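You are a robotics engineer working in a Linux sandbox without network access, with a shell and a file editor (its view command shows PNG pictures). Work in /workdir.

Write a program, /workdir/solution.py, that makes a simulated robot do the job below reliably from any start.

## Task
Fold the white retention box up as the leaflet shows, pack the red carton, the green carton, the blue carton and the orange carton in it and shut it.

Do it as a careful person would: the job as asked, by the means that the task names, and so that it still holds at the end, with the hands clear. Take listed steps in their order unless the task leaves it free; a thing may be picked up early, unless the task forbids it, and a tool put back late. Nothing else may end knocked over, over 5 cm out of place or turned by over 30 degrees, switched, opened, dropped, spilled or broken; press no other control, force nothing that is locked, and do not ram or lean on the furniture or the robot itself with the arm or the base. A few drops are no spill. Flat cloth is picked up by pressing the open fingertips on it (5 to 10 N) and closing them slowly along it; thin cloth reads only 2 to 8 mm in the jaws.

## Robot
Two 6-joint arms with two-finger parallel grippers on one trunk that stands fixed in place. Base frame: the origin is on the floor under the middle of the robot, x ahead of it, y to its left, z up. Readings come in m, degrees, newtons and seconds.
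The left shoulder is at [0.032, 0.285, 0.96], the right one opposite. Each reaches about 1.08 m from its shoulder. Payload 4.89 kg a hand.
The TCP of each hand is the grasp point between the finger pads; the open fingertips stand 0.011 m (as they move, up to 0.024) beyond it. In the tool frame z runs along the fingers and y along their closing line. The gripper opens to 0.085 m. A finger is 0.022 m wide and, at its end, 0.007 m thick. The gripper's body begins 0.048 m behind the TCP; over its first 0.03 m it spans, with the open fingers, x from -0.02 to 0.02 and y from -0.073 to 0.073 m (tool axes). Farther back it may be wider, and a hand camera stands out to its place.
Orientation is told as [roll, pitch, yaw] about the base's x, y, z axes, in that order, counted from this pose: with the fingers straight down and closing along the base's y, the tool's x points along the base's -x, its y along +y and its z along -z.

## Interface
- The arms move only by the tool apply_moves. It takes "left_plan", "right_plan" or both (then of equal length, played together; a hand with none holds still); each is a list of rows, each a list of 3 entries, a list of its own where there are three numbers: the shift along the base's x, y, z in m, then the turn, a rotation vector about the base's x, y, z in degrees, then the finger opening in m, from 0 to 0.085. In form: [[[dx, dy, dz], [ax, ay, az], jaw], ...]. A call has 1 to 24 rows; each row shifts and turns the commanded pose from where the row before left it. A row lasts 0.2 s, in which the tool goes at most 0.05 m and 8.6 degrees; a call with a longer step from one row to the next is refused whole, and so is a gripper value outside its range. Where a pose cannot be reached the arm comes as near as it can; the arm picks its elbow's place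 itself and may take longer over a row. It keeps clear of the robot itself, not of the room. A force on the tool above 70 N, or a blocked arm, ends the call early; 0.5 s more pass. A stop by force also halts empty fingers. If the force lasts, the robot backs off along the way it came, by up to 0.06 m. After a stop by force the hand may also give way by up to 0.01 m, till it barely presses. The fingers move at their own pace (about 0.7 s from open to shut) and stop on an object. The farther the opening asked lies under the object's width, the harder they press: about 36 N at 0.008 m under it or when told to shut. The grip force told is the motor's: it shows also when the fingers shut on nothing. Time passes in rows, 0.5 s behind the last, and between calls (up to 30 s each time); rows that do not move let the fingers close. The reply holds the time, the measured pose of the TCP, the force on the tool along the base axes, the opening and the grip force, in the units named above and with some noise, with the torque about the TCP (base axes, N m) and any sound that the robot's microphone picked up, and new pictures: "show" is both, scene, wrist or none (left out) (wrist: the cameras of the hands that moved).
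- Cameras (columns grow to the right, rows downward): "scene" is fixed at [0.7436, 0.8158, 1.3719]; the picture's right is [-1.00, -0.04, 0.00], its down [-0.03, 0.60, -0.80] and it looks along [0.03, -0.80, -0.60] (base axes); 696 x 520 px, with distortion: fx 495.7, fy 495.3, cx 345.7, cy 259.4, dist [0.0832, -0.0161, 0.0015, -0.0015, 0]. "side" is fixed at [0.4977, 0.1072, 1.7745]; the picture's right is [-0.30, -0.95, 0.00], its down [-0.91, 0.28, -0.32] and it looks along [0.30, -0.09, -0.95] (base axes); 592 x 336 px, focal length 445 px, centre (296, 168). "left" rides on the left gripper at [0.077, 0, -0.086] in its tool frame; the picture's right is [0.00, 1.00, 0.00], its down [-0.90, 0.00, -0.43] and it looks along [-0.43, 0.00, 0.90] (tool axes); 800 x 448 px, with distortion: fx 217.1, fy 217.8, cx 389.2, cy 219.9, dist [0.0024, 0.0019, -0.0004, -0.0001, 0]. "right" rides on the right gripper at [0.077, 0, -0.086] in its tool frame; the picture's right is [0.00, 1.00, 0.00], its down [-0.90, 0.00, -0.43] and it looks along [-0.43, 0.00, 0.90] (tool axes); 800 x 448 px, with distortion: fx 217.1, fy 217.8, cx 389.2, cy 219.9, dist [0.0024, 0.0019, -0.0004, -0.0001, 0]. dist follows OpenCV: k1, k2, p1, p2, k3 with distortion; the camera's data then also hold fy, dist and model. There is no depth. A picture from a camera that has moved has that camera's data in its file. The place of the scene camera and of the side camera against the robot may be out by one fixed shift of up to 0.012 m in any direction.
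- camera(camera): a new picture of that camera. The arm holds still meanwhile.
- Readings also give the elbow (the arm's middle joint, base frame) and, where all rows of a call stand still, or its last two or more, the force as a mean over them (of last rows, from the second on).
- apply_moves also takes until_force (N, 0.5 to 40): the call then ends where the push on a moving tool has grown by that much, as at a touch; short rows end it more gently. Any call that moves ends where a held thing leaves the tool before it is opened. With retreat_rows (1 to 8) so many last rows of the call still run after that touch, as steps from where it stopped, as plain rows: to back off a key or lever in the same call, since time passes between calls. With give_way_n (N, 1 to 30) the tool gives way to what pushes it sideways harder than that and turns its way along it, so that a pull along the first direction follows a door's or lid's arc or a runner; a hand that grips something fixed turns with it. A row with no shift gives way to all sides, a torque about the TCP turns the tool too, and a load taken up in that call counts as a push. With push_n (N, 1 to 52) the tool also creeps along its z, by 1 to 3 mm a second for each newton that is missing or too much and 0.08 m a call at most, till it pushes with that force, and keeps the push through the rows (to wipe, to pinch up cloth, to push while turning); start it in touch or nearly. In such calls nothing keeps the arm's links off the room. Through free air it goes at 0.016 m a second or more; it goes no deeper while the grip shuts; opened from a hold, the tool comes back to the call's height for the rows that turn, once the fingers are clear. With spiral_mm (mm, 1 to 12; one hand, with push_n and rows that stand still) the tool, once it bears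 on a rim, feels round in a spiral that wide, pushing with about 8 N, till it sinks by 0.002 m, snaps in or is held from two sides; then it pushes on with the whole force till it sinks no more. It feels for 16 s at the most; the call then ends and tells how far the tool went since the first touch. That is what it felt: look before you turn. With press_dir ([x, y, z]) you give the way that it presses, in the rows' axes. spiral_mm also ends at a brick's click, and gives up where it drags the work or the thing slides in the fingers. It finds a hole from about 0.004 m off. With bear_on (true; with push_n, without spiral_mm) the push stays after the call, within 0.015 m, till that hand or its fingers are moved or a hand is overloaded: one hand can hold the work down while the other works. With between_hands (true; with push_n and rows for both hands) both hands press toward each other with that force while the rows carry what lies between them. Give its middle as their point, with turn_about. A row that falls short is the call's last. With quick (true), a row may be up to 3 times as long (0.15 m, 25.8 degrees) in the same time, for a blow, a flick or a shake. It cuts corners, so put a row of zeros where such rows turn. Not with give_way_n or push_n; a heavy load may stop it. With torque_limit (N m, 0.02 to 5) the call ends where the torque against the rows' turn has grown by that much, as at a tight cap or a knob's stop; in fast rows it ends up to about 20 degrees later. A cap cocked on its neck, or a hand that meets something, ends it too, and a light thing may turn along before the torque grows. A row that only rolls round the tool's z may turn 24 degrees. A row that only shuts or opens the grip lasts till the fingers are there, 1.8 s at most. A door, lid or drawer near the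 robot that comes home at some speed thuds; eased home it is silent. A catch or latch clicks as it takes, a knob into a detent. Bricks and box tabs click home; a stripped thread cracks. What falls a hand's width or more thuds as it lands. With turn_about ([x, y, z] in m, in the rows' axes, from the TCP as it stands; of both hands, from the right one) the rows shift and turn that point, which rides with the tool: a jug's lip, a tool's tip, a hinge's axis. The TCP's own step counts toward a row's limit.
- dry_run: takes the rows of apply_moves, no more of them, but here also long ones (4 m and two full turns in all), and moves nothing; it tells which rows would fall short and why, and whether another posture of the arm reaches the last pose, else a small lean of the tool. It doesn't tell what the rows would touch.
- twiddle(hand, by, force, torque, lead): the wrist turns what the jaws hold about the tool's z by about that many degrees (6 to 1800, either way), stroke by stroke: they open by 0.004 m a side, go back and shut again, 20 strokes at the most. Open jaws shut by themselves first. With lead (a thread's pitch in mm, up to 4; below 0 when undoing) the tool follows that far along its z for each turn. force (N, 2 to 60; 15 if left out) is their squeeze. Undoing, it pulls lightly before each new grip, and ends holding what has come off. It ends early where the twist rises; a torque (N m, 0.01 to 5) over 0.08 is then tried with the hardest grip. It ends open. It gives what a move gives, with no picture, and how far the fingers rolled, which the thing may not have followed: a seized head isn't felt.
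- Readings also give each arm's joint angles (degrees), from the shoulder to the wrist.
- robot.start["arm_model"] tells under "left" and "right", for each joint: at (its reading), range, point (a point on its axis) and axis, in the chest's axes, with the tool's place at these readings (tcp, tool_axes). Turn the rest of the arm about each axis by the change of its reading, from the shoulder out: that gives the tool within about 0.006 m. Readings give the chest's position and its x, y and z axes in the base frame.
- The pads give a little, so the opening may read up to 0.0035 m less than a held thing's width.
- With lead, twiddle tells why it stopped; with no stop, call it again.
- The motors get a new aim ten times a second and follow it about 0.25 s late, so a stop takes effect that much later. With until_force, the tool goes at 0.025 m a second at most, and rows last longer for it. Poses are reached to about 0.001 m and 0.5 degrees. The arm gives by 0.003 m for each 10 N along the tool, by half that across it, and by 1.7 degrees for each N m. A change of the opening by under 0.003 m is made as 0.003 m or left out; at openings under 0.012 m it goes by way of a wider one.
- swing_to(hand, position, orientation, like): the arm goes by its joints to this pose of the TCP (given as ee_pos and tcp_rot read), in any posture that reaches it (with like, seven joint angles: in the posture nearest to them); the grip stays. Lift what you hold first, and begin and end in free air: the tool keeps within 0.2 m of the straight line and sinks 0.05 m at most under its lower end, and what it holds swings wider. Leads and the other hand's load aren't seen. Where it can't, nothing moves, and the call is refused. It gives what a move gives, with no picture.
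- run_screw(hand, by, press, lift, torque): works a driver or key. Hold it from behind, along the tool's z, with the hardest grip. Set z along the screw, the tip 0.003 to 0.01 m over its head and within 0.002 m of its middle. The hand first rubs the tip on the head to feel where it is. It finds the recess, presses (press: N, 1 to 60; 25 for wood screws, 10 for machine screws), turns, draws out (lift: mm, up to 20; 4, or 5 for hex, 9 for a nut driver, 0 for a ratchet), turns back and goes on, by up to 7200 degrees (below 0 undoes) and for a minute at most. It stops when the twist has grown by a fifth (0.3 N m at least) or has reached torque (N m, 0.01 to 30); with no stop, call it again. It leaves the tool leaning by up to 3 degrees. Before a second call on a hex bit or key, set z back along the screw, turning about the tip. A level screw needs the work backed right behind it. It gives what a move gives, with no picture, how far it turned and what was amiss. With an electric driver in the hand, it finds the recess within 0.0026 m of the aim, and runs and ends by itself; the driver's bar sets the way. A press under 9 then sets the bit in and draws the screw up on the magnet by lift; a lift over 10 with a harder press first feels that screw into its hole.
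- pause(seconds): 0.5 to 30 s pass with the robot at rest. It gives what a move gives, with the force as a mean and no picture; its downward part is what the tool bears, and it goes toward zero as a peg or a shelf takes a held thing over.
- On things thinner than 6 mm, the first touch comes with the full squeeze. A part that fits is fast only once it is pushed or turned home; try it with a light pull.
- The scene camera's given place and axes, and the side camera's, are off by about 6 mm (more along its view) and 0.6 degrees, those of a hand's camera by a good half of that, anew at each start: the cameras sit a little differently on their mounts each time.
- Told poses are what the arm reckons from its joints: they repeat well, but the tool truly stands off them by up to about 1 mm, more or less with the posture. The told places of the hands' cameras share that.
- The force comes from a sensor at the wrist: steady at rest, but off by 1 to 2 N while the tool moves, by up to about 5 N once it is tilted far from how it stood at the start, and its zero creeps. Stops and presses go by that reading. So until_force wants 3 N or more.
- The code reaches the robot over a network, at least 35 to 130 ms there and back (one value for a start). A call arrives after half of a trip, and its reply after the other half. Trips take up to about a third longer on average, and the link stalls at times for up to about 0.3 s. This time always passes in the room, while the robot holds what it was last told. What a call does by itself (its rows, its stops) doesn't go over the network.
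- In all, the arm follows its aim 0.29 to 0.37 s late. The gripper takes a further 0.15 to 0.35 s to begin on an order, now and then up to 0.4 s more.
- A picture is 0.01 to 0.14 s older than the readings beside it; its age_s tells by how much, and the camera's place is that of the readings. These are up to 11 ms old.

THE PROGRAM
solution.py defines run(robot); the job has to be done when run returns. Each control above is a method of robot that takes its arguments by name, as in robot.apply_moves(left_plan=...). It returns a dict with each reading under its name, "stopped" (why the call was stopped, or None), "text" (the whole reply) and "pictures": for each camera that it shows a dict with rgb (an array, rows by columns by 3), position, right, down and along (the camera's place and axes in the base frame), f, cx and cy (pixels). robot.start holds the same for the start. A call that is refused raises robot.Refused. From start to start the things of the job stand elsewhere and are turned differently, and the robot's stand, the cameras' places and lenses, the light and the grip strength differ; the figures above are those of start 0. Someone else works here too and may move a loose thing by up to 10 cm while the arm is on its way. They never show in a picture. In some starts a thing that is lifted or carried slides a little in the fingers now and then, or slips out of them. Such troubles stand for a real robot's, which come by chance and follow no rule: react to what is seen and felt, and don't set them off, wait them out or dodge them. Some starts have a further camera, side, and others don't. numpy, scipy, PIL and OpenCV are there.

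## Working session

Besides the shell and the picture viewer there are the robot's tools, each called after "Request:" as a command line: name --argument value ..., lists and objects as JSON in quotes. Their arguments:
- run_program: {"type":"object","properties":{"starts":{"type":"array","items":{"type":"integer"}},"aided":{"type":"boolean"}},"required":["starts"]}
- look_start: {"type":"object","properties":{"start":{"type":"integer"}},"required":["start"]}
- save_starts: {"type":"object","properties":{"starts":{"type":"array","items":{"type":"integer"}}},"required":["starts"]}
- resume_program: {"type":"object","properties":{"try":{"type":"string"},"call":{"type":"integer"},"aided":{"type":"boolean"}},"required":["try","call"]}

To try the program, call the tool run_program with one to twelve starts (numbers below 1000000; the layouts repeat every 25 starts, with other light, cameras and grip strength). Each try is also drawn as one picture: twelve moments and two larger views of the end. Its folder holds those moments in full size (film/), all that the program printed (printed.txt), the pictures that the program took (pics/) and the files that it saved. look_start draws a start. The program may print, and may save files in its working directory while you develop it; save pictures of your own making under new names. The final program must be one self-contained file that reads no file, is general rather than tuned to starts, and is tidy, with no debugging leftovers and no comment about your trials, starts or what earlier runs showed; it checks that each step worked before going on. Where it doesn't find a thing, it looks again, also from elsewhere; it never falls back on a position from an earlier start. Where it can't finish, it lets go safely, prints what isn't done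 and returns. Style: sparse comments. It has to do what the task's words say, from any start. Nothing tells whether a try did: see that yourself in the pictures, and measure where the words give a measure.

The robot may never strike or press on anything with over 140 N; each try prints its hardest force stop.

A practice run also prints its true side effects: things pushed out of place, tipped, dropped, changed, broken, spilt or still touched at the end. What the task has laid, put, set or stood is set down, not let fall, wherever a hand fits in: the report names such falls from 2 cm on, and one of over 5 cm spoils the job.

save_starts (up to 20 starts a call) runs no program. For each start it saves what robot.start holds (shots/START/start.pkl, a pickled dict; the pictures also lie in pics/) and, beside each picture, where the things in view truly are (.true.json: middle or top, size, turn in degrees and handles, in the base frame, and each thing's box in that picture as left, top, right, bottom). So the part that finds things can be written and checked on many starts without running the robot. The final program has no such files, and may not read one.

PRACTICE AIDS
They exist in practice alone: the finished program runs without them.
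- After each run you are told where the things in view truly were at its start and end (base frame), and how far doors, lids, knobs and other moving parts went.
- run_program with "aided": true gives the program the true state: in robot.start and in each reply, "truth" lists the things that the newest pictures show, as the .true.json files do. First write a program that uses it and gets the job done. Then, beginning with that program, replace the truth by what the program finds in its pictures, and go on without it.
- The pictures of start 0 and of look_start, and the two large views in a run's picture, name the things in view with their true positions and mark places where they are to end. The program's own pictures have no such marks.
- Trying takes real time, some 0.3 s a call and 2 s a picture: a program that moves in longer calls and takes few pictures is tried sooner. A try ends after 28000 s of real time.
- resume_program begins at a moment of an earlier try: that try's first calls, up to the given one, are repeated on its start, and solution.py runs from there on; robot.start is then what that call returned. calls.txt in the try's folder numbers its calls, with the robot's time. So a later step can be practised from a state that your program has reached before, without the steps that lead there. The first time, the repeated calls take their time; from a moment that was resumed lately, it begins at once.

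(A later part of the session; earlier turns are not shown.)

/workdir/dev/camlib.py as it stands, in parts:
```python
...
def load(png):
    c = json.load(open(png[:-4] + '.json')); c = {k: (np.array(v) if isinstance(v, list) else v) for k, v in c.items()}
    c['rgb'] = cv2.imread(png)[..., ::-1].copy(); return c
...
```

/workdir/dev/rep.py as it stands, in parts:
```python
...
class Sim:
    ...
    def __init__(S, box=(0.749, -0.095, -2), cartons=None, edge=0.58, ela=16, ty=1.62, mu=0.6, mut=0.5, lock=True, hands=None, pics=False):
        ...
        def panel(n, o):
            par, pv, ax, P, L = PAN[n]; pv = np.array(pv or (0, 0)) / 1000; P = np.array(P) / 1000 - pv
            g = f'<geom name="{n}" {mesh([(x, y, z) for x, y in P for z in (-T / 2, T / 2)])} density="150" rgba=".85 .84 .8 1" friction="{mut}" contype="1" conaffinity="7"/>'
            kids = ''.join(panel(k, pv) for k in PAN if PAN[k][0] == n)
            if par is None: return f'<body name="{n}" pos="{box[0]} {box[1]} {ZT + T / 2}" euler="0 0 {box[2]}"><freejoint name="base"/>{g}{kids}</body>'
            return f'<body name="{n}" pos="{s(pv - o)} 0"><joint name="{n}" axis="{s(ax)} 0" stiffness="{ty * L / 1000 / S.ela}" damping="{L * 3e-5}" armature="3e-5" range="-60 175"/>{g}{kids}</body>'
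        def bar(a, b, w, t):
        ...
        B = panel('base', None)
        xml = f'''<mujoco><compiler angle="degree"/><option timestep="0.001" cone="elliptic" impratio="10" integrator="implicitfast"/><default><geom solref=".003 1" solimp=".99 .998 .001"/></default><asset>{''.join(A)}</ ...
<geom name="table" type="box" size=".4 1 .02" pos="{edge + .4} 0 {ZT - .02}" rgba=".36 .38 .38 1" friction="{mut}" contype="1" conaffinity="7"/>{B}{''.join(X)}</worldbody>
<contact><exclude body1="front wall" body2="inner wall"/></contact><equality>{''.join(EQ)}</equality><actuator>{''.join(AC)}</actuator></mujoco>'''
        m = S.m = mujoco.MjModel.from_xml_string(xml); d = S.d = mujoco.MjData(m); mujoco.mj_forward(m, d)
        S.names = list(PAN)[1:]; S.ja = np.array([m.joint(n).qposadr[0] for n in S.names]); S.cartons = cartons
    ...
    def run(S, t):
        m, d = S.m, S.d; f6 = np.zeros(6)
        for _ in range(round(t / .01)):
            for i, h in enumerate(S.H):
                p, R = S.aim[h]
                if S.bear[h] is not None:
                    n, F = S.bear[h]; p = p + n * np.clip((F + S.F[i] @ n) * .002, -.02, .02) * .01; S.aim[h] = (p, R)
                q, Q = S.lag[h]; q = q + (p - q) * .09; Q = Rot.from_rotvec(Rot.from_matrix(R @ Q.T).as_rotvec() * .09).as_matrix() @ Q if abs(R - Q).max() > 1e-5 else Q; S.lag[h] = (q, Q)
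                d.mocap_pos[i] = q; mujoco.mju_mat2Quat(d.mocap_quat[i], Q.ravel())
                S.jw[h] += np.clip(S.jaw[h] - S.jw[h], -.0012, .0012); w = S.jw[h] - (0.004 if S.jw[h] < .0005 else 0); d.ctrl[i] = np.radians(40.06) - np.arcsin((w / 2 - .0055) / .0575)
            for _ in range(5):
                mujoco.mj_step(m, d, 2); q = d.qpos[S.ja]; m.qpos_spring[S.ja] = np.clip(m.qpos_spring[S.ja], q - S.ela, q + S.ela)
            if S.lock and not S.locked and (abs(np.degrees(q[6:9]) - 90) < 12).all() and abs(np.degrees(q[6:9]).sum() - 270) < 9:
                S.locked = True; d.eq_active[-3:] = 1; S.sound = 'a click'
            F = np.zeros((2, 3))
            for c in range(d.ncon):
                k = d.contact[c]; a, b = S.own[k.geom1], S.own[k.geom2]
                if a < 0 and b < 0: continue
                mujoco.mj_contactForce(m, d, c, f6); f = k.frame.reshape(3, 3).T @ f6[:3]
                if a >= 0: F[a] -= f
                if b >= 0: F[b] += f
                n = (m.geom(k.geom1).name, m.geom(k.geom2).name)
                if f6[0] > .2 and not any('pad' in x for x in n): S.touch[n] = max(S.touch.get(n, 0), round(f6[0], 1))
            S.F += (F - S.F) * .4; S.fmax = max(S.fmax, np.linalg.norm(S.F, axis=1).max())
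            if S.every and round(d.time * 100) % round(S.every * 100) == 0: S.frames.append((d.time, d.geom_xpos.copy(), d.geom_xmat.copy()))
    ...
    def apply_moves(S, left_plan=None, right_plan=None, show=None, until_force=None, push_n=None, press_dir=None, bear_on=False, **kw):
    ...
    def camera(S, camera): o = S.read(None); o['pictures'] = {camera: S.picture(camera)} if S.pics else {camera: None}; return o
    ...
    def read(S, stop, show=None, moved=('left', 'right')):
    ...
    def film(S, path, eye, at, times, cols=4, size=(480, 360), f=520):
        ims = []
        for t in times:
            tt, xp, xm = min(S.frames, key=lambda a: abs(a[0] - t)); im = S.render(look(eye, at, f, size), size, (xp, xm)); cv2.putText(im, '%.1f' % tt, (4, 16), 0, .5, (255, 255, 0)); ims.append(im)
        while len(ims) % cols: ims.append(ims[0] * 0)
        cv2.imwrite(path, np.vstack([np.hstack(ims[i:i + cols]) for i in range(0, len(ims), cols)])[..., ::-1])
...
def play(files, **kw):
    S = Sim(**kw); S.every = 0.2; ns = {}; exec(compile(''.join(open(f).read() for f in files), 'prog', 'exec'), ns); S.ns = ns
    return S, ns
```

```bash
cd /workdir/dev; cat > lib1.py <<'EOF'
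import numpy as np, cv2, json, pickle
from scipy.spatial.transform import Rotation as Rot
np.set_printoptions(precision=1, suppress=True, linewidth=200)
_log = []
def print(*a):
    _log.append(' '.join(str(x) for x in a)); open('log.txt', 'w').write('\n'.join(_log) + '\n')
R0 = np.diag([-1., 1., -1.]); TABLE = 740.
L, F = 'left', 'right'
def sin(a): return np.sin(np.radians(a))
def cos(a): return np.cos(np.radians(a))
def rv(*v): return Rot.from_rotvec(np.radians(v)).as_matrix()
def vec(*v): return np.array(v, float)
def ext(w): return 11 + 57.2 * (np.sqrt(1 - ((w / 2 - 5) / 57.2) ** 2) - 0.755)
def tool(cam=180, lx=0, ly=0): return rv(-ly, lx, 0) @ rv(0, 0, cam - 180) @ R0
class Bot:
    def __init__(s, robot, side=1):
        s.r = robot; s.M = np.diag([1., side, 1.]); s.side = side; s.real = {L: L, F: F} if side > 0 else {L: F, F: L}
        s.truth = {}; s.note(robot.start); s.jaw = {h: min(85, s.width(h)) for h in (L, F)}; s.B = np.eye(3); s.c = vec(0, 0, TABLE)
    def note(s, o):
        if 'left_ee_pos' in o: s.last = o
        t = o.get('truth')
        if t:
            if isinstance(t, dict): t = t.get('things', t)
            for x in t: s.truth[x['name']] = x
        odd = [k + ': ' + str(o[k]) for k in o if not (k in ('stopped', 'text', 'time_s', 'chest position', 'chest axes', 'pictures', 'truth', 'arm_model') or k.split('_')[0] in (L, F) or 'allow' in k or k.startswith('stop'))]
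        if odd: print('  note', str(odd)[:230])
        return o
    def pose(s, h):
        h = s.real[h]
        return s.M @ s.last[h + '_ee_pos'] * 1000, s.M @ Rot.from_euler('xyz', s.last[h + '_tcp_rot'], degrees=True).as_matrix() @ R0 @ s.M
    def force(s, h): return s.M @ s.last[s.real[h] + '_contact_force']
    def width(s, h): return s.last[s.real[h] + '_width'] * 1000
    def at(s, p, R, jaw=0, off=(0, 0)):
        R = s.B @ R
        return s.c + s.B @ p - R @ [off[0], off[1], ext(jaw)], R, jaw
    def tip(s, h, off=(0, 0)):
        p, R = s.pose(h)
        return s.B.T @ (p + R @ [off[0], off[1], ext(s.width(h))] - s.c)
    def by(s, h, d, jaw=None):
        p, R = s.pose(h)
        return p + s.B @ d, R, s.jaw[h] if jaw is None else jaw
    def go(s, paths, step=45, turn=8.4, still=0, show=None, **kw):
        cur = {h: s.pose(h) for h in paths}; rows = {h: [] for h in paths}
        for i in range(max(map(len, paths.values()))):
            d = {}; k = 1
            for h, path in paths.items():
                p, R, j = path[min(i, len(path) - 1)]
                d[h] = (p - cur[h][0], np.degrees(Rot.from_matrix(R @ cur[h][1].T).as_rotvec()), j); cur[h] = (p, R)
                k = max(k, int(np.ceil(max(np.linalg.norm(d[h][0]) / step, np.linalg.norm(d[h][1]) / turn) - 1e-6)))
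            for h, (dp, w, j) in d.items():
                rows[h] += [[(s.M @ dp / k / 1000).tolist(), (s.side * s.M @ w / k).tolist(), j / 1000]] * k
        for h in paths: rows[h] += [[[0, 0, 0], [0, 0, 0], rows[h][-1][2]]] * still
        if 'press_dir' in kw: kw['press_dir'] = (s.M @ s.B @ kw['press_dir']).tolist()
        m = len(rows[h])
        for a in range(0, m, 24):
            args = {s.real[h] + '_plan': rows[h][a:a + 24] for h in paths}
            if show and a + 24 >= m: args['show'] = show
            o = s.note(s.r.apply_moves(**args, **kw))
            for h in paths: s.jaw[h] = rows[h][min(a + 24, m) - 1][2] * 1000
            if o['stopped'] or any('reach' in k for k in o):
                if o['stopped'] and 'as much' not in o['stopped']: print('STOP', str(o['stopped'])[:90])
                return False
        return True
    def cam(s, c): return s.note(s.r.camera(camera=s.real.get(c, c)))['pictures']
    def look(s):
        b = s.truth['white retention box']; c = s.M @ b['centre'] * 1000
        s.c = vec(c[0], c[1], TABLE); s.B = rv(0, 0, b['yaw'] if s.side > 0 else 180 - b['yaw'])
    def ang(s):
        sh = lambda n: ''.join(w[0] for w in n[20:].split()).upper()
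        t = s.truth.get('white retention box')
        return ' '.join('%s=%.0f' % (sh(n), t['now']) for n, t in s.truth.items() if 'now' in t and abs(t['now']) > 0.5) + (' box %s %s %s' % (np.array(t['centre']) * 1000, t['yaw'], t['tilt']) if t else '')
    def rep(s, tag, h=L):
        print(tag, 't=%.0f' % s.last['time_s'], 'tip', s.tip(h), 'F', s.B.T @ s.force(h), 'other', s.B.T @ s.force(L if h == F else F), s.ang())
EOF
cat > m1.py <<'EOF'
DOWN = vec(0, 0, -1)
def hold(b, h, x, y, R, jaw=0, via=()):
    b.go({h: [*via, b.at(vec(x, y, 90), R, jaw), b.at(vec(x, y, 12), R, jaw)]})
    b.go({h: [b.by(h, vec(0, 0, 0))]}, still=3, push_n=35, bear_on=True, press_dir=DOWN)
def drag(b, h, c, yaw, grip=(0, 0), cam=180):
    R = tool(cam)
    b.go({h: [b.at(vec(*grip, 90), R, 85), b.at(vec(*grip, 8), R, 85)]})
    b.go({h: [b.by(h, vec(0, 0, 0))]}, still=1, push_n=10, press_dir=DOWN)
    z = b.tip(h)[2]; b.c = vec(*c, TABLE); b.B = rv(0, 0, yaw)
    b.go({h: [b.at(vec(*grip, z), R, 85)]}, step=12, turn=5, still=2, push_n=10, press_dir=DOWN)
    b.go({h: [b.by(h, vec(0, 0, 90))]})
def plane(out, hinge):
    """Points in the plane across a crease: r outward from it, z up."""
    out = vec(*out, 0)
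    return lambda r, z: out * (hinge + r) + vec(0, 0, z)
def leaning(out, cam, lean, side=0):
    return tool(cam, out[0] * lean, out[1] * lean + side)
def prise(b, h, out, hinge, length, cam, force, top):
    P = plane(out, hinge); R = leaning(out, cam, 2); off = (11 * np.sign(-R[:2, 0] @ out), 0)
    b.go({h: [b.at(P(length + 8, 70), R, 0, off), b.at(P(length + 8, 5), R, 0, off)]})
    b.go({h: [b.at(P(length + 8, -5), R, 0, off)]}, until_force=3); b.rep('table', h)
    b.go({h: [b.by(h, vec(*out, 0) * -5)]}, still=2, push_n=force, press_dir=-vec(*out, 0)); b.rep('edge', h)
    p, R, _ = b.by(h, vec(0, 0, 0)); A = np.linspace(0, top, 21)[1:]
    path = [(p + b.B @ (P(length * cos(a) - 0.1 * a, length * sin(a)) - P(length, 0)), R, 0) for a in A]
    b.go({h: path}, still=1, push_n=force, press_dir=-vec(*out, 0)); b.rep('prised', h)
def swing(b, out, hinge, length, cam, stations, side=0):
    P = plane(out, hinge); path = []
    for a, lean, depth in stations:
        R = leaning(out, cam, lean, side); off = (11 * np.sign(-R[:2, 0] @ out), 0); t = max(a, 90 - lean)
        path.append(b.at(P(length * cos(a) + 1.5 * sin(a) - depth * cos(t), 1.5 + length * sin(a) - 1.5 * cos(a) - depth * sin(t)), R, 0, off))
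    return path
def steps(n, *keys):
    keys = np.array(keys, float); a = np.linspace(keys[0, 0], keys[-1, 0], n)
    return np.stack([np.interp(a, keys[:, 0], k) for k in keys.T], 1)
def shifted(b, w, d): return w[0] + b.B @ d, w[1], w[2]
def near_side(b):
    out = (-1, 0); path = swing(b, out, 91.4, 53, 180, steps(16, (-8, 35, 12), (60, 25, 12), (106, 15, 12)), 8)
    b.go({L: [shifted(b, path[0], vec(-25, 0, 110)), shifted(b, path[0], vec(-25, 0, 0)), path[0]]})
    b.go({L: path}, still=2); b.rep('near')
    b.go({L: [b.by(L, vec(-25, 0, 0)), b.by(L, vec(-30, 0, 60))]}); b.rep('near rest')
def far_side(b):
    out = (1, 0)
    b.go({L: [b.at(vec(-120, 130, 110), tool(180, 0, 10)), b.at(vec(120, 130, 110), tool(180, 0, 10))]})
    prise(b, L, out, 91.4, 53, 180, 14, 45)
    path = swing(b, out, 91.4, 53, 180, steps(14, (27, 3, 17), (55, 5, 12), (106, 10, 12)), 8)
    P = plane(out, 91.4)
    b.go({L: [b.at(P(53, 30), tool(), 0, (11, 0)), b.at(P(60, 22), tool(), 0, (11, 0)), shifted(b, path[0], vec(6, 0, -4))]}, step=10); b.rep('released')
    b.go({L: path}, still=2); b.rep('far')
    b.go({L: [b.by(L, vec(25, 0, 0)), b.by(L, vec(30, 0, 60))]}); b.rep('far rest')
def ear(b, h, sx, sy, top=106):
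    R = tool(90 * sy, 0, 10 * sy); path = []
    for a in np.linspace(-20, top, 15):
        d = vec(-sx * sin(a), sy * cos(a), 0); n = vec(sx * cos(a), sy * sin(a), 0)
        path.append(b.at(vec(sx * 91.4, sy * 73.2, 27) + 42 * d + n * (1.5 + 7 * abs(cos(a)) + 11 * abs(sin(a))), R))
    b.go({h: [shifted(b, path[0], vec(0, 0, 60)), path[0]]})
    b.go({h: path}, still=2); b.rep('ear', h)
    b.go({h: [b.by(h, vec(0, sy * 25, 0)), b.by(h, vec(0, sy * 40, 60))]})
def front(b):
    out = (0, -1); P = plane(out, 76.5)
    prise(b, F, out, 76.5, 110, -90, 8, 42)
    path = swing(b, out, 76.5, 110, -90, steps(10, (12, 40, 18), (60, 35, 18), (90, 25, 18)))
    b.go({F: [b.at(P(105, 62), tool(-90), 0, (-11, 0)), b.at(P(128, 35), tool(-90), 0, (-11, 0)), shifted(b, path[0], vec(0, -15, 0))]}, step=15); b.rep('released', F)
    for a, lean in steps(7, (15, 25), (90, 10)):
        path.append(b.at(P(-40 * sin(a) + 1.5 * cos(a), 54.6 + 40 * cos(a) + 1.5 * sin(a)), tool(-90, 0, -lean), 0, (-11 + 22 * max(0, a - 60) / 30, 0)))
    for a in (12, 24, 35):
        path.append(b.at(P(-6.8 - 33 * cos(a) - 1.5 * sin(a), 54.6 - 33 * sin(a) + 1.5 * cos(a)), tool(-90, 0, -10), 0, (11, 0)))
    b.go({F: path[:10]}, still=1); b.rep('wall up', F)
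    b.go({F: path[10:17]}, still=1); b.rep('top over', F)
    b.go({F: path[17:]}, still=1); b.rep('inner', F)
    b.go({F: [b.by(F, vec(0, -10, 60))]}, step=15); b.rep('rest', F)
def tuck(b):
    P = plane((0, -1), 76.5); path = []
    for a, lean in steps(9, (-10, 22), (45, 10), (90, 0)):
        r, z = -6.8 - 36 * cos(a) - 1.5 * sin(a), 54.6 - 36 * sin(a) + 1.5 * cos(a)
        w = (1.5 - r - (z - 54.6) * 0 ) / cos(lean)
        path.append(b.at(P(r, z), tool(180, 0, -lean), w, (0, w / 2)))
    b.go({F: [shifted(b, path[0], vec(0, -25, 50)), shifted(b, path[0], vec(0, -25, 8))]}, still=1)
    for w in path: b.go({F: [w]}, step=10, still=1); b.rep('tuck %.1f %.1f' % (w[2], b.width(F)), F)
    b.go({F: [b.by(F, vec(0, 0, 0), 0)]}, still=2); b.rep('pinch %.1f' % b.width(F), F)
    b.go({F: [b.by(F, vec(0, 0, 0), 40)]}, still=2); b.rep('open', F)
    b.go({F: [b.by(F, vec(0, 0, 70))]}); b.rep('clear', F)
def part1(b, xc):
    b.look(); b.go({L: [(vec(560, 330, 980), tool(), 0)]})
    drag(b, F, (xc, 0), 0); b.cam('side'); b.look(); b.rep('dragged', F)
    hold(b, F, 0, 0, tool(-90, 0, -27), 20); b.rep('hold', F); b.look()
    near_side(b); b.look(); far_side(b); b.look()
    ear(b, L, 1, 1); ear(b, L, -1, 1); b.rep('ears')
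    b.go({F: [b.by(F, vec(0, 0, 30)), b.at(vec(0, -130, 90), tool(-90, 0, -10))]})
    b.look(); hold(b, L, 0, 15, tool(90, 0, 25), 10); b.rep('hold'); b.look()
    ear(b, F, 1, -1); ear(b, F, -1, -1); b.rep('ears', F)
EOF
cat > r1.py <<'EOF'
def run(robot):
    b = Bot(robot); part1(b, 700); front(b); b.look(); tuck(b)
EOF
python - <<'EOF'
s=open('rep.py').read()
s=s.replace("* .002, -.02, .02) * .01","* .001, -.02, .02) * .01").replace('impratio="10" integrator','impratio="30" noslip_iterations="2" integrator')
open('rep.py','w').write(s)
EOF
cat > t1.py <<'EOF'
import rep, time, numpy as np, pickle
S, ns = rep.play(['lib1.py', 'm1.py', 'r1.py'], mu=0.8, mut=0.3); t = time.time(); ns['run'](S); print(time.time() - t, S.d.time, S.touch, S.gap, S.minq)
print(open('log.txt').read()[:7000])
pickle.dump(S.frames, open('../tmp/frames.pkl', 'wb'))
EOF
python t1.py
```

```text
32.41352415084839 122.29000000021986 {('left back ear', 'left foll1'): np.float64(9.0), ('left front ear', 'right foll-1'): np.float64(4.3)} -1 {'left': np.float64(14.062518041867351), 'right': np.float64(59.61183698035699)}
dragged t=10 tip [-13.4  27.   93.1] F [0. 0. 0.] other [0. 0. 0.]  box [712.9 -27.5 741.6] -1.3 0
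hold t=16 tip [ 0.1 -0.1  7.6] F [ 0.  -0.4 35. ] other [0. 0. 0.]  box [712.9 -27.5 741.5] -1.3 0
near t=24 tip [-93.   -0.3  39.4] F [-4.4 -0.5  4.9] other [ 0.5 -0.3 35.7] LS=103 box [714.2 -27.4 741.6] -1.3 0
near rest t=25 tip [-123.    -0.2   99.4] F [0. 0. 0.] other [ 0.5 -0.3 35. ] LS=88 box [714.2 -27.4 741.6] -1.3 0
  note ['left hand out of reach, approached as far as the arm can: row 4 left joints None -1.000']
  note ['left hand out of reach, approached as far as the arm can: row 1 left joints None -1.000']
table t=30 tip [152.5  32.5  79.6] F [0. 0. 0.] other [ 0.5 -0.2 35.1] LS=88 box [714.1 -27.4 741.5] -1.3 0
edge t=34 tip [90.8 32.5 79.6] F [0. 0. 0.] other [ 0.5 -0.2 35. ] LS=88 box [714.1 -27.4 741.5] -1.3 0
prised t=42 tip [-38.1  32.5 117.1] F [0. 0. 0.] other [ 0.3 -0.2 35.1] LS=88 box [714.1 -27.4 741.5] -1.3 0
  note ['left hand out of reach, approached as far as the arm can: row 4 arms meet 0.005']
released t=43 tip [-13.4  28.1 105.2] F [0. 0. 0.] other [ 0.3 -0.1 35.1] LS=88 box [714.1 -27.4 741.5] -1.3 0
  note ['left hand out of reach, approached as far as the arm can: row 1 arms meet -0.001']
far t=44 tip [-13.4  28.1 105.2] F [0. 0. 0.] other [ 0.3 -0.1 35.1] LS=88 box [714.1 -27.4 741.5] -1.3 0
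far rest t=45 tip [ 16.6  28.1 165.2] F [0. 0. 0.] other [ 0.3 -0.1 34.9] LS=88 box [714.1 -27.4 741.5] -1.3 0
ear t=53 tip [47.2 75.1 27. ] F [0. 0. 0.] other [ 0.3 -0.1 34.9] LS=88 box [714.1 -27.4 741.5] -1.3 0
ear t=60 tip [-47.6  76.   27. ] F [-1.6  4.2 -0.4] other [ 5.2 -3.1 34.4] LS=91 LBE=103 box [729.6 -35.  741.6] -3.3 0
ears t=62 tip [-47.6 116.   86.9] F [0. 0. 0.] other [ 4.7 -3.1 37.6] LS=88 LBE=87 box [729.5 -35.  741.6] -3.3 0
hold t=67 tip [ 0.  15.   7.2] F [-0.   0.2 34.7] other [0. 0. 0.] LS=88 LBE=87 box [729.5 -35.  741.6] -3.3 0
ear t=73 tip [ 47.2 -75.1  27. ] F [0. 0. 0.] other [-0.   0.1 34.5] LS=88 LBE=87 box [729.5 -35.  741.6] -3.3 0
ear t=80 tip [-47.4 -75.5  27.1] F [-0.7 -2.1 -0.1] other [-0.   0.1 34.7] LS=89 LBE=87 LFE=104 box [729.5 -35.  741.6] -3.3 0
ears t=82 tip [ -47.3 -115.6   87.1] F [0. 0. 0.] other [-0.   0.2 35.4] LS=88 LBE=87 LFE=88 box [729.5 -35.  741.6] -3.3 0
table t=85 tip [  -0.  -205.5   -0.4] F [0. 0. 0.] other [-0.   0.2 34.6] LS=88 LBE=87 LFE=88 box [729.5 -35.  741.6] -3.3 0
edge t=87 tip [  -0.  -195.7   -0.2] F [-0.1 -7.8  0.9] other [-0.   7.2 35.2] LS=88 LBE=87 LFE=88 box [729.6 -33.1 741.6] -3.3 0
prised t=92 tip [  -0.  -148.2   73.4] F [0. 0. 0.] other [ 0.   6.3 34.9] LS=88 LBE=87 LFE=88 box [729.6 -33.3 741.6] -3.3 0
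released t=95 tip [  -0.  -198.     6.4] F [ -0.1 -13.   25.2] other [-0.   5.9 36.4] LS=88 LBE=87 LFE=88 box [729.6 -33.4 741.6] -3.3 0
wall up t=98 tip [ -0.  -88.   88.8] F [0. 0. 0.] other [ 0.   5.2 35. ] LS=88 LBE=87 LFE=88 box [729.6 -33.6 741.6] -3.3 0
top over t=101 tip [  0.  -25.6  58. ] F [0. 0. 0.] other [ 0.  5. 35.] LS=88 LBE=87 LFE=88 box [729.6 -33.7 741.6] -3.3 0
inner t=102 tip [  0.  -30.9  38.9] F [0. 0. 0.] other [ 0.   4.6 34.8] LS=88 LBE=87 LFE=88 box [729.6 -33.7 741.6] -3.3 0
rest t=104 tip [  0.  -41.   98.9] F [0. 0. 0.] other [-0.1  4.5 35. ] LS=88 LBE=87 LFE=88 box [729.6 -33.8 741.6] -3.3 0
tuck 46.9 46.9 t=109 tip [ -0.1 -56.2  53.5] F [0. 0. 0.] other [-0.   3.9 34.9] LS=88 LBE=87 LFE=88 box [729.6 -33.9 741.6] -3.3 0
tuck 47.0 47.0 t=110 tip [  0.  -55.9  46.8] F [0. 0. 0.] other [-0.   3.8 34.6] LS=88 LBE=87 LFE=88 box [729.6 -33.9 741.6] -3.3 0
tuck 45.3 45.3 t=111 tip [  0.  -56.3  40.3] F [0. 0. 0.] other [-0.   3.7 35.3] LS=88 LBE=87 LFE=88 box [729.6 -34.  741.6] -3.3 0
tuck 42.1 42.1 t=112 tip [  0.  -57.6  34.2] F [0. 0. 0.] other [-0.1  3.7 34.9] LS=88 LBE=87 LFE=88 box [729.6 -34.  741.6] -3.3 0
tuck 37.5 37.5 t=114 tip [ -0.  -59.5  29. ] F [0. 0. 0.] other [-0.1  3.7 35.4] LS=88 LBE=87 LFE=88 box [729.6 -34.  741.6] -3.3 0
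tuck 31.7 31.7 t=115 tip [ -0.  -62.3  24.7] F [0. 0. 0.] other [-0.1  3.5 34.8] LS=88 LBE=87 LFE=88 box [729.6 -34.  741.6] -3.3 0
tuck 25.0 25.0 t=116 tip [  0.  -65.5  21.4] F [0. 0. 0.] other [-0.1  3.3 34.7] LS=88 LBE=87 LFE=88 box [729.6 -34.1 741.6] -3.3 0
tuck 17.6 17.6 t=117 tip [ -0.  -69.2  19.3] F [0. 0. 0.] other [-0.1  3.1 34.8] LS=88 LBE=87 LFE=88 box [729.6 -34.1 741.6] -3.3 0
tuck 9.8 9.8 t=118 tip [  0.  -73.1  18.6] F [0. 0. 0.] other [-0.1  3.  35.1] LS=88 LBE=87 LFE=88 box [729.6 -34.1 741.6] -3.3 0
pinch 0.0 t=119 tip [  0.  -73.1  18.8] F [0. 0. 0.] other [-0.1  3.  34.5] LS=88 LBE=87 LFE=88 box [729.6 -34.1 741.6] -3.3 0
open t=121 tip [  0.  -73.1  20.6] F [0. 0. 0.] other [-0.1  2.9 35.1] LS=88 LBE=87 LFE=88 box [729.6 -34.2 741.6] -3.3 0
clear t=122 tip [  0.  -73.1  90.6] F [0. 0. 0.] other [-0.1  2.8 36.2] LS=88 LBE=87 LFE=88 box [729.6 -34.2 741.6] -3.3 0
```

```bash
cd /workdir/dev; python - <<'EOF'
s=open('rep.py').read()
s=s.replace("d = S.d = mujoco.MjData(m); mujoco.mj_forward(m, d)","d = S.d = mujoco.MjData(m); m.dof_armature[:3] = .15; m.dof_armature[3:6] = 1e-3; m.dof_armature[6:20] = 3e-4; mujoco.mj_setConst(m, d); mujoco.mj_forward(m, d)")
s=s.replace('damping="{L * 3e-5}"','damping="{L * 1e-4}"')
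s=s.replace("* .001, -.02, .02) * .01","* .0015, -.02, .02) * .01")
open('rep.py','w').write(s)
s=open('r1.py').read().replace('700','680'); open('r1.py','w').write(s)
EOF
python t1.py | cut -c1-220
```

```text
38.060444593429565 119.6600000002073 {} -1 {'left': np.float64(17.496823194561937), 'right': np.float64(60.754717414474214)}
STOP stopped in row 4 (right hand): the force on the tool passed its limit
dragged t=9 tip [-0.3  1.7 93.1] F [0. 0. 0.] other [0. 0. 0.]  box [730.7 -71.1 741.5] -2.1 0
hold t=14 tip [0.  0.  7.6] F [ 0.  -0.4 35. ] other [0. 0. 0.]  box [730.7 -71.1 741.5] -2.1 0
STOP stopped in row 4 (left hand): the force on the tool passed its limit
near t=19 tip [-160.7   -0.7  -21.5] F [0. 0. 0.] other [ 0.  -0.4 35. ]  box [730.7 -71.1 741.5] -2.1 0
near rest t=21 tip [-190.7   -0.7   38.6] F [0. 0. 0.] other [ 0.  -0.4 35. ]  box [730.7 -71.1 741.5] -2.1 0
  note ['left hand out of reach, approached as far as the arm can: row 2 left joints None -1.000']
  note ['left hand out of reach, approached as far as the arm can: row 2 left joints None -1.000']
table t=27 tip [138.9  73.1  73.4] F [0. 0. 0.] other [ 0.  -0.4 35. ]  box [730.7 -71.1 741.5] -2.1 0
edge t=31 tip [52.9 73.1 73.4] F [0. 0. 0.] other [ 0.  -0.4 35. ]  box [730.7 -71.1 741.5] -2.1 0
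prised t=39 tip [-122.7   73.2  110.9] F [0. 0. 0.] other [ 0.  -0.3 35. ]  box [730.7 -71.1 741.5] -2.1 0
  note ['left hand out of reach, approached as far as the arm can: row 15 arms meet 0.004']
released t=42 tip [ 4.7 39.  73.1] F [0. 0. 0.] other [ 0.  -0.3 35. ]  box [730.7 -71.1 741.5] -2.1 0
  note ['left hand out of reach, approached as far as the arm can: row 1 arms meet 0.004']
far t=43 tip [ 4.6 39.  73.1] F [0. 0. 0.] other [-0.1 -0.3 35. ]  box [730.7 -71.1 741.5] -2.1 0
far rest t=44 tip [ 34.6  39.  133.1] F [0. 0. 0.] other [ 0.  -0.3 35. ]  box [730.7 -71.1 741.5] -2.1 0
ear t=52 tip [47.1 75.2 27. ] F [0. 0. 0.] other [-0.1 -0.3 35. ]  box [730.7 -71.1 741.5] -2.1 0
ear t=59 tip [-47.1  75.   27.1] F [0. 0. 0.] other [-0.1 -0.3 35. ]  box [730.7 -71.1 741.5] -2.1 0
ears t=61 tip [-47.2 115.   87.1] F [0. 0. 0.] other [-0.1 -0.3 35. ]  box [730.7 -71.1 741.5] -2.1 0
hold t=66 tip [ 0.1 15.   7.2] F [-0.   0.1 34.9] other [0. 0. 0.]  box [730.7 -71.1 741.5] -2.1 0
ear t=72 tip [ 47.1 -75.1  27. ] F [0. 0. 0.] other [-0.   0.1 34.7]  box [730.7 -71.1 741.6] -2.1 0
ear t=80 tip [-47.1 -75.1  27.1] F [0. 0. 0.] other [-0.   0.1 34.5]  box [730.7 -71.1 741.6] -2.1 0
ears t=81 tip [ -47.2 -115.1   87.1] F [0. 0. 0.] other [-0.   0.2 34.7]  box [730.7 -71.1 741.6] -2.1 0
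table t=84 tip [  -0.  -205.5   -0.4] F [0. 0. 0.] other [-0.   0.2 34.5]  box [730.7 -71.1 741.6] -2.1 0
edge t=86 tip [  -0.  -195.8   -0.2] F [ 0.  -8.2  0.9] other [-0.   6.4 35.2]  box [730.8 -69.3 741.6] -2.1 0
prised t=91 tip [   0.  -139.3   73.4] F [0. 0. 0.] other [-0.   6.3 34.9]  box [730.8 -69.4 741.6] -2.1 0
released t=94 tip [  -0.1 -197.5    6.4] F [ -0.  -13.1  25.1] other [-0.   6.2 34.8]  box [730.8 -69.4 741.6] -2.1 0
STOP stopped in row 2 (right hand): the force on the tool passed its limit
wall up t=95 tip [  -0.1 -193.1    6.3] F [0. 0. 0.] other [-0.   6.1 35.3]  box [730.8 -69.4 741.6] -2.1 0
top over t=98 tip [ -0.  -25.7  58. ] F [0. 0. 0.] other [-0.   5.9 34.8]  box [730.8 -69.4 741.6] -2.1 0
inner t=100 tip [ -0.  -30.9  38.8] F [0. 0. 0.] other [-0.   5.9 35. ]  box [730.8 -69.5 741.6] -2.1 0
rest t=101 tip [  0.1 -40.9  98.8] F [0. 0. 0.] other [-0.   5.8 34.9]  box [730.8 -69.5 741.6] -2.1 0
tuck 46.9 46.9 t=106 tip [ -0.  -56.3  53.4] F [0. 0. 0.] other [-0.   5.5 34.8]  box [730.8 -69.5 741.6] -2.1 0
tuck 47.0 47.0 t=107 tip [  0.  -55.8  46.8] F [0. 0. 0.] other [-0.   5.5 35.5]  box [730.8 -69.6 741.6] -2.1 0
tuck 45.3 45.3 t=109 tip [ -0.  -56.3  40.3] F [0. 0. 0.] other [-0.   5.5 36.6]  box [730.8 -69.6 741.6] -2.1 0
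tuck 42.1 42.1 t=110 tip [  0.  -57.5  34.2] F [0. 0. 0.] other [ 0.   5.4 35. ]  box [730.8 -69.6 741.6] -2.1 0
tuck 37.5 37.5 t=111 tip [  0.  -59.5  29. ] F [0. 0. 0.] other [ 0.   5.4 34.4]  box [730.8 -69.6 741.6] -2.1 0
tuck 31.7 31.7 t=112 tip [  0.  -62.3  24.7] F [0. 0. 0.] other [ 0.   5.4 34.9]  box [730.8 -69.6 741.6] -2.1 0
tuck 25.0 25.0 t=113 tip [ -0.  -65.6  21.4] F [0. 0. 0.] other [ 0.   5.2 35. ]  box [730.8 -69.6 741.6] -2.1 0
tuck 17.6 17.6 t=114 tip [ -0.  -69.2  19.3] F [0. 0. 0.] other [ 0.   5.2 34.7]  box [730.8 -69.6 741.6] -2.1 0
tuck 9.8 9.8 t=116 tip [ -0.  -73.   18.6] F [0. 0. 0.] other [ 0.   5.2 34.5]  box [730.8 -69.6 741.6] -2.1 0
pinch 0.0 t=117 tip [ -0.  -73.   18.8] F [0. 0. 0.] other [ 0.  5. 35.]  box [730.8 -69.7 741.6] -2.1 0
open t=118 tip [ -0.  -73.   20.6] F [0. 0. 0.] other [ 0.   5.  34.6]  box [730.8 -69.7 741.6] -2.1 0
clear t=120 tip [ -0.  -73.   90.7] F [0. 0. 0.] other [ 0.  5. 35.]  box [730.8 -69.7 741.6] -2.1 0
```

```bash
cd /workdir/dev; sed -i 's/mu=0.8, mut=0.3)/mu=1.0, mut=0.3, box=(0.68,0,0))/' t1.py; python t1.py | cut -c1-220
```

```text
27.943521738052368 119.55000000020678 {('right back ear', 'left foll-1'): np.float64(4.7), ('left back ear', 'left foll1'): np.float64(44.1), ('right front ear', 'right foll1'): np.float64(4.8), ('left front ear', 'right
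dragged t=9 tip [ 0.  0. 93.] F [0. 0. 0.] other [0. 0. 0.]  box [680.    0.  741.5] -0.0 0
hold t=14 tip [-0.   0.   7.6] F [ 0.  -0.4 34.9] other [0. 0. 0.]  box [680.    0.  741.5] -0.0 0
near t=22 tip [-93.2  -0.2  39.1] F [-5.1 -0.2  3.4] other [ 0.  -0.4 35. ] LS=104 box [680.    0.  741.5] -0.0 0
near rest t=23 tip [-123.3   -0.2   99.2] F [0. 0. 0.] other [ 0.  -0.4 35. ] LS=88 box [680.    0.  741.5] -0.0 0
table t=29 tip [163.4   0.   -0.4] F [0. 0. 0.] other [ 0.  -0.4 34.9] LS=88 box [680.    0.  741.5] -0.0 0
edge t=31 tip [152.5   0.1  -0.1] F [14.2  0.8  1.7] other [-10.9  -0.6  34.9] LS=88 box [677.2  -0.  741.5] 0.1 0
prised t=36 tip [136.6   0.1  38.8] F [14.   0.   7.9] other [-10.6  -0.6  35. ] RS=47 LS=88 box [677.2  -0.  741.6] 0.1 0
released t=38 tip [155.4  -0.    2.7] F [0. 0. 0.] other [-10.1  -0.6  35.3] RS=30 LS=88 box [677.2  -0.  741.6] 0.1 0
far t=42 tip [93.2 -0.1 40.6] F [ 4.8 -0.1  6.8] other [-9.4 -0.6 35. ] RS=100 LS=88 box [676.8  -0.  741.6] 0.1 0
far rest t=44 tip [123.2  -0.1 100.7] F [0. 0. 0.] other [-9.3 -0.6 34.8] RS=84 LS=88 box [676.9  -0.  741.6] 0.1 0
ear t=51 tip [47.5 75.6 27. ] F [ 1.3  2.2 -0.3] other [-8.9 -0.6 35. ] RS=86 LS=88 RBE=104 box [676.9  -0.  741.6] 0.1 0
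ear t=58 tip [-47.4  75.7  27. ] F [-1.4  2.7 -0.4] other [ 3.5 -3.  35. ] RS=84 LS=90 RBE=88 LBE=106 box [680.9  -1.4 741.6] -1.3 0
ears t=60 tip [-47.5 115.7  87. ] F [0. 0. 0.] other [ 3.5 -3.  35.2] RS=84 LS=88 RBE=88 LBE=90 box [680.9  -1.3 741.5] -1.3 0
hold t=65 tip [ 0.  15.   7.2] F [-0.   0.2 35.1] other [0. 0. 0.] RS=84 LS=88 RBE=88 LBE=90 box [680.9  -1.3 741.6] -1.3 0
ear t=71 tip [ 47.4 -75.5  27. ] F [ 1.  -2.1 -0.2] other [-0.   0.2 34.1] RS=86 LS=88 RBE=88 LBE=90 RFE=104 box [680.9  -1.3 741.6] -1.3 0
ear t=79 tip [-47.5 -75.6  27. ] F [-1.3 -2.7 -0.2] other [-0.   0.2 36.5] RS=84 LS=90 RBE=88 LBE=90 RFE=88 LFE=104 box [680.9  -1.3 741.6] -1.3 0
ears t=80 tip [ -47.4 -115.6   87. ] F [0. 0. 0.] other [-0.   0.2 35.9] RS=84 LS=88 RBE=88 LBE=90 RFE=88 LFE=88 box [680.9  -1.3 741.6] -1.3 0
table t=83 tip [  -0.  -205.5   -0.4] F [0. 0. 0.] other [-0.   0.3 36. ] RS=84 LS=88 RBE=88 LBE=90 RFE=88 LFE=88 box [680.9  -1.3 741.6] -1.3 0
edge t=85 tip [  -0.  -196.8   -0.1] F [-0.  -8.   1.5] other [ 0.   3.  34.7] RS=84 LS=88 RBE=88 LBE=90 RFE=88 LFE=88 box [680.9  -0.5 741.6] -1.3 0
prised t=90 tip [   0.  -155.5   73.5] F [0. 0. 0.] other [ 0.   3.  35.1] RS=84 LS=88 RBE=88 LBE=90 RFE=88 LFE=88 FW=12 box [680.9  -0.5 741.6] -1.3 0
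released t=93 tip [  -0.1 -197.5    6.4] F [ -0.  -13.1  25.1] other [ 0.   3.  34.6] RS=84 LS=88 RBE=88 LBE=90 RFE=88 LFE=88 FW=12 box [680.9  -0.5 741.6] -1.3 0
wall up t=96 tip [  0.  -88.5  89.6] F [-0.2 -3.3  3.9] other [ 0.   3.1 34.9] RS=84 LS=88 RBE=88 LBE=90 RFE=89 LFE=89 FW=83 WT=8 IW=7 box [680.9  -0.5 741.6] -1.3 0
top over t=98 tip [ -0.  -26.4  59.3] F [-0.  -3.1  7.6] other [ 0.   3.1 35.1] RS=88 LS=89 RBE=88 LBE=90 RFE=95 LFE=90 FW=90 WT=75 IW=14 box [680.9  -0.3 741.6] -1.3 0
inner t=100 tip [ -0.  -30.7  40.5] F [-0.   1.8  9.4] other [ 0.   3.1 35. ] RS=90 LS=90 RBE=88 LBE=90 RFE=90 LFE=90 FW=90 WT=96 IW=26 box [680.9  -0.3 741.5] -1.3 0
rest t=101 tip [ -0.1 -40.7 100.6] F [0. 0. 0.] other [ 0.  3. 35.] RS=84 LS=88 RBE=88 LBE=90 RFE=88 LFE=88 FW=74 WT=80 IW=10 box [680.9  -0.3 741.5] -1.3 0
tuck 46.9 47.3 t=106 tip [ -0.  -58.   54.5] F [ 0.1 -6.8  6.1] other [ 0.  3. 35.] RS=87 LS=88 RBE=88 LBE=90 RFE=94 LFE=90 FW=87 WT=79 IW=10 box [680.9  -0.3 741.6] -1.3 0
tuck 47.0 47.4 t=107 tip [  0.1 -57.2  47.9] F [ 0.  -6.1  6.7] other [ 0.   3.  34.9] RS=88 LS=88 RBE=88 LBE=90 RFE=92 LFE=90 FW=87 WT=82 IW=13 box [680.9  -0.3 741.6] -1.3 0
tuck 45.3 45.6 t=108 tip [  0.  -57.   41.3] F [ 0.2 -3.8  5.7] other [ 0.  3. 35.] RS=89 LS=89 RBE=88 LBE=90 RFE=91 LFE=90 FW=88 WT=88 IW=17 box [680.9  -0.3 741.5] -1.3 0
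tuck 42.1 42.3 t=110 tip [  0.  -57.6  35.6] F [ 0.1 -1.6  7. ] other [ 0.   2.9 35. ] RS=90 LS=90 RBE=88 LBE=90 RFE=91 LFE=90 FW=90 WT=93 IW=21 box [680.9  -0.3 741.5] -1.3 0
tuck 37.5 37.7 t=111 tip [ -0.  -59.3  31. ] F [ 0.1 -0.9 10.5] other [ 0.   3.8 35.1] RS=90 LS=90 RBE=88 LBE=90 RFE=91 LFE=90 FW=90 WT=96 IW=30 box [680.9   0.1 741.5] -1.3 0
tuck 31.7 32.0 t=112 tip [ -0.  -61.7  26.8] F [-0.1  0.7 11. ] other [-0.   4.5 34.9] RS=90 LS=90 RBE=88 LBE=90 RFE=90 LFE=90 FW=89 WT=96 IW=43 box [681.    0.5 741.5] -1.3 0
tuck 25.0 25.3 t=113 tip [  0.  -64.6  23.5] F [-0.1  2.9 11.2] other [-0.   5.  35.1] RS=90 LS=90 RBE=88 LBE=90 RFE=90 LFE=90 FW=89 WT=95 IW=57 box [681.    0.9 741.5] -1.3 0
tuck 17.6 18.0 t=114 tip [ -0.  -67.6  21.1] F [0.1 6.1 9.5] other [-0.   5.5 34.9] RS=90 LS=90 RBE=88 LBE=90 RFE=90 LFE=90 FW=89 WT=95 IW=71 box [681.    1.5 741.5] -1.3 0
  note ['sound: a click']
tuck 9.8 10.2 t=115 tip [  0.  -71.8  19.6] F [0.  7.7 5.4] other [ 0.   4.3 34.9] RS=89 LS=89 RBE=88 LBE=90 RFE=90 LFE=90 FW=90 WT=90 IW=90 box [681.    1.2 741.5] -1.3 0
pinch 9.8 t=117 tip [  0.  -71.7  19.6] F [ 0.  -0.6  0.3] other [ 0.   4.2 35.1] RS=89 LS=89 RBE=88 LBE=90 RFE=90 LFE=90 FW=90 WT=90 IW=90 box [681.    1.  741.5] -1.3 0
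open t=118 tip [  0.  -71.7  21.6] F [0. 0. 0.] other [ 0.   4.1 35. ] RS=89 LS=89 RBE=88 LBE=90 RFE=90 LFE=90 FW=90 WT=90 IW=90 box [681.    1.  741.6] -1.3 0
clear t=119 tip [  0.  -71.7  91.7] F [0. 0. 0.] other [ 0.   4.1 35. ] RS=89 LS=89 RBE=88 LBE=90 RFE=90 LFE=90 FW=90 WT=90 IW=90 box [681.    1.  741.6] -1.3 0
```

```bash
cd /workdir/dev; cat > fl.py <<'EOF'
import rep, pickle, sys, numpy as np
S = rep.Sim(box=(0.68,0,0)); S.frames = pickle.load(open('../tmp/frames.pkl', 'rb'))
a = [eval(x) for x in sys.argv[1:]]
S.film('../tmp/a.png', a[0], a[1], np.linspace(*a[2]), size=(400,300), f=a[3] if len(a)>3 else 450)
EOF
python fl.py "(0.6,0.36,0.82)" "(0.62,0.08,0.8)" "(52,59,8)"
```

```text
(no output)
```

View /workdir/tmp/a.png

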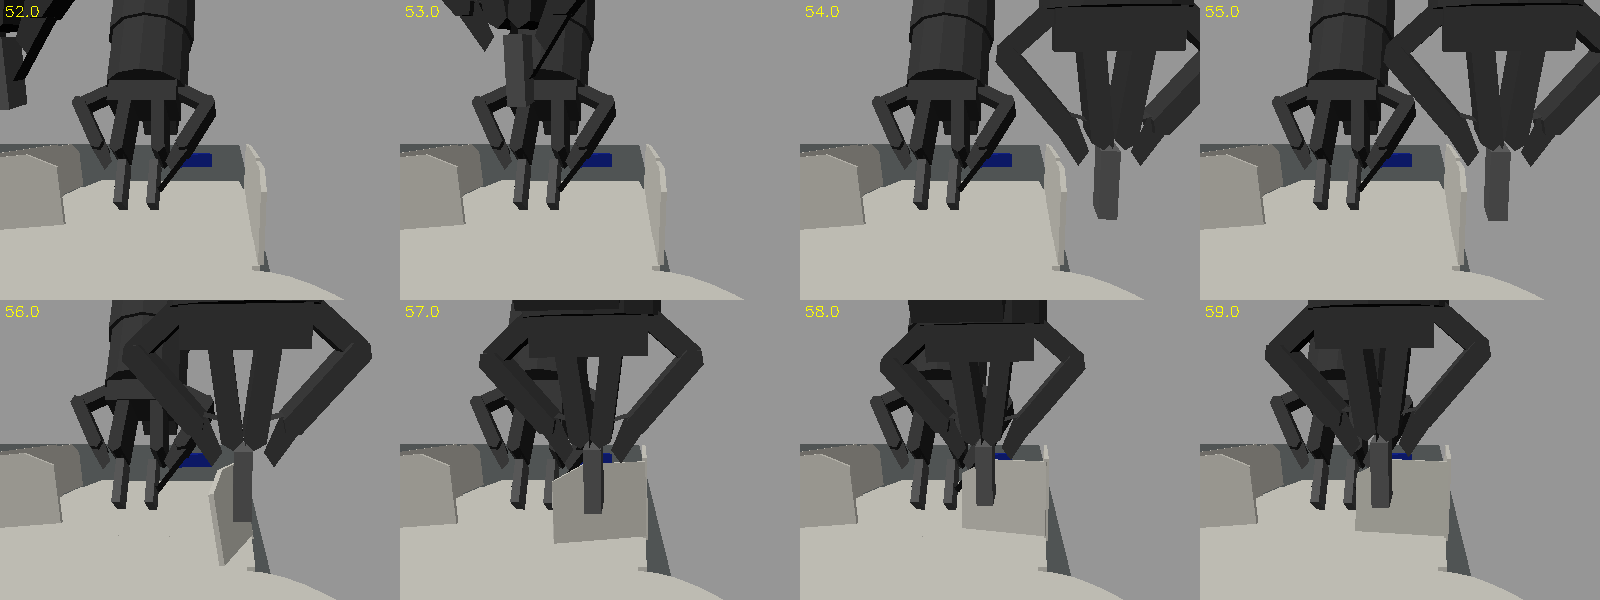

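```bash
cd /workdir/dev; sed -i 's/sy \* 73.2, 27)/sy * 73.2, 34)/' m1.py
cat > r1.py <<'EOF'
def run(robot):
    b = Bot(robot); part1(b, 680); b.cam(F); front(b); b.look(); b.cam(F); tuck(b); b.cam(F); b.cam(L)
EOF
cat lib1.py m1.py r1.py > ../solution.py
```

```text
(no output)
```

Request:
run_program --starts '[19]' --aided true

```text
start 19: the program ran to its end; ended at 132 s after 60 calls; force stops 1, the hardest at 70 N; side effects: ret box is still touched; picture: runs/012_start19/film.png
truly, at the start (base frame, m): white retention box middle [0.749, -0.095, 0.741], turned -2.0 degrees; red carton middle [0.802, 0.389, 0.75], turned -116.0 degrees; white retention box inside top [0.749, -0.093, 0.743], turned -2.0 degrees; green carton middle [0.833, 0.281, 0.75], turned 128.0 degrees; blue carton middle [0.67, -0.389, 0.75], turned -167.0 degrees; orange carton middle [0.922, -0.333, 0.75], turned 96.0 degrees; white retention box left front ear middle [0.628, -0.194, 0.741], turned to -0.0 degrees (shut 90.0, open 0.0); white retention box left lid wing middle [0.648, 0.113, 0.741], turned to 0.0 degrees (shut 90.0, open 0.0); white retention box left back ear middle [0.634, 0.011, 0.741], turned to 0.0 degrees (shut 90.0, open 0.0); white retention box inner wall middle [0.744, -0.257, 0.741], turned to -0.0 degrees (shut 90.0, open 0.0); white retention box wall top middle [0.745, -0.228, 0.741], turned to -0.0 degrees (shut 90.0, open 0.0); white retention box front wall middle [0.746, -0.198, 0.741], turned to -0.0 degrees (shut 90.0, open 0.0); white retention box left side middle [0.631, -0.091, 0.741], turned to -0.0 degrees (shut 90.0, open 0.0); white retention box lid middle [0.755, 0.106, 0.741], turned to 0.0 degrees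 (shut 90.0, open 0.0); white retention box lid flap middle [0.758, 0.2, 0.741], turned to 0.0 degrees (shut 90.0, open 0.0); white retention box back wall middle [0.752, 0.008, 0.741], turned to -0.0 degrees (shut 90.0, open 0.0)
truly, at the end (base frame, m): white retention box middle [0.698, -0.031, 0.741], turned -6.0 degrees; red carton middle [0.802, 0.389, 0.75], turned -116.0 degrees; white retention box inside top [0.698, -0.029, 0.743], turned -6.0 degrees; green carton middle [0.833, 0.281, 0.75], turned 128.0 degrees; blue carton middle [0.67, -0.389, 0.75], turned -167.0 degrees; orange carton middle [0.922, -0.333, 0.75], turned 96.0 degrees; white retention box back wall middle [0.708, 0.072, 0.741], turned to 0.0 degrees (shut 90.0, open 0.0); white retention box left side middle [0.588, -0.02, 0.761], turned to 45.9 degrees (shut 90.0, open 0.0); white retention box front wall middle [0.688, -0.133, 0.742], turned to 0.1 degrees (shut 90.0, open 0.0); white retention box right side middle [0.815, -0.042, 0.742], turned to 0.3 degrees (shut 90.0, open 0.0); white retention box wall top middle [0.685, -0.163, 0.742], turned to -0.1 degrees (shut 90.0, open 0.0); white retention box left back ear middle [0.598, 0.082, 0.76], turned to -1.4 degrees (shut 90.0, open 0.0); white retention box right back ear middle [0.825, 0.06, 0.742], turned to 0.2 degrees (shut 90.0, open 0.0); white retention box inner wall middle [0.682, -0.192, 0.742], turned to -0.1 degrees (shut 90.0, open 0.0); white retention box left front ear middle [0.578, -0.122, 0.76], turned to -1.4 degrees (shut 90.0, open 0.0); white retention box right front ear middle [0.805, -0.144, 0.742], turned to -0.0 degrees (shut 90.0, open 0.0)
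truly, parts that move: white retention box left front ear turns from 90 (shut) to 0 (open) degrees: -0 at the start, -2.7 to -0 on the way, -1.4 at the end; white retention box left lid wing turns from 90 (shut) to 0 (open) degrees: 0 at the start, 0 to 0.1 on the way, 0.1 at the end; white retention box left back ear turns from 90 (shut) to 0 (open) degrees: 0 at the start, -1.9 to 0.2 on the way, -1.4 at the end; white retention box inner wall turns from 90 (shut) to 0 (open) degrees: -0 at the start, -0.1 to -0 on the way, -0.1 at the end; white retention box wall top turns from 90 (shut) to 0 (open) degrees: -0 at the start, -0.1 to -0 on the way, -0.1 at the end; white retention box front wall turns from 90 (shut) to 0 (open) degrees: -0 at the start, -0 to 0.3 on the way, 0.1 at the end; white retention box left side turns from 90 (shut) to 0 (open) degrees: -0 at the start, -0 to 102.5 on the way, 45.9 at the end; white retention box lid turns from 90 (shut) to 0 (open) degrees: 0 at the start, -0.1 to 0 on the way, -0 at the end
```

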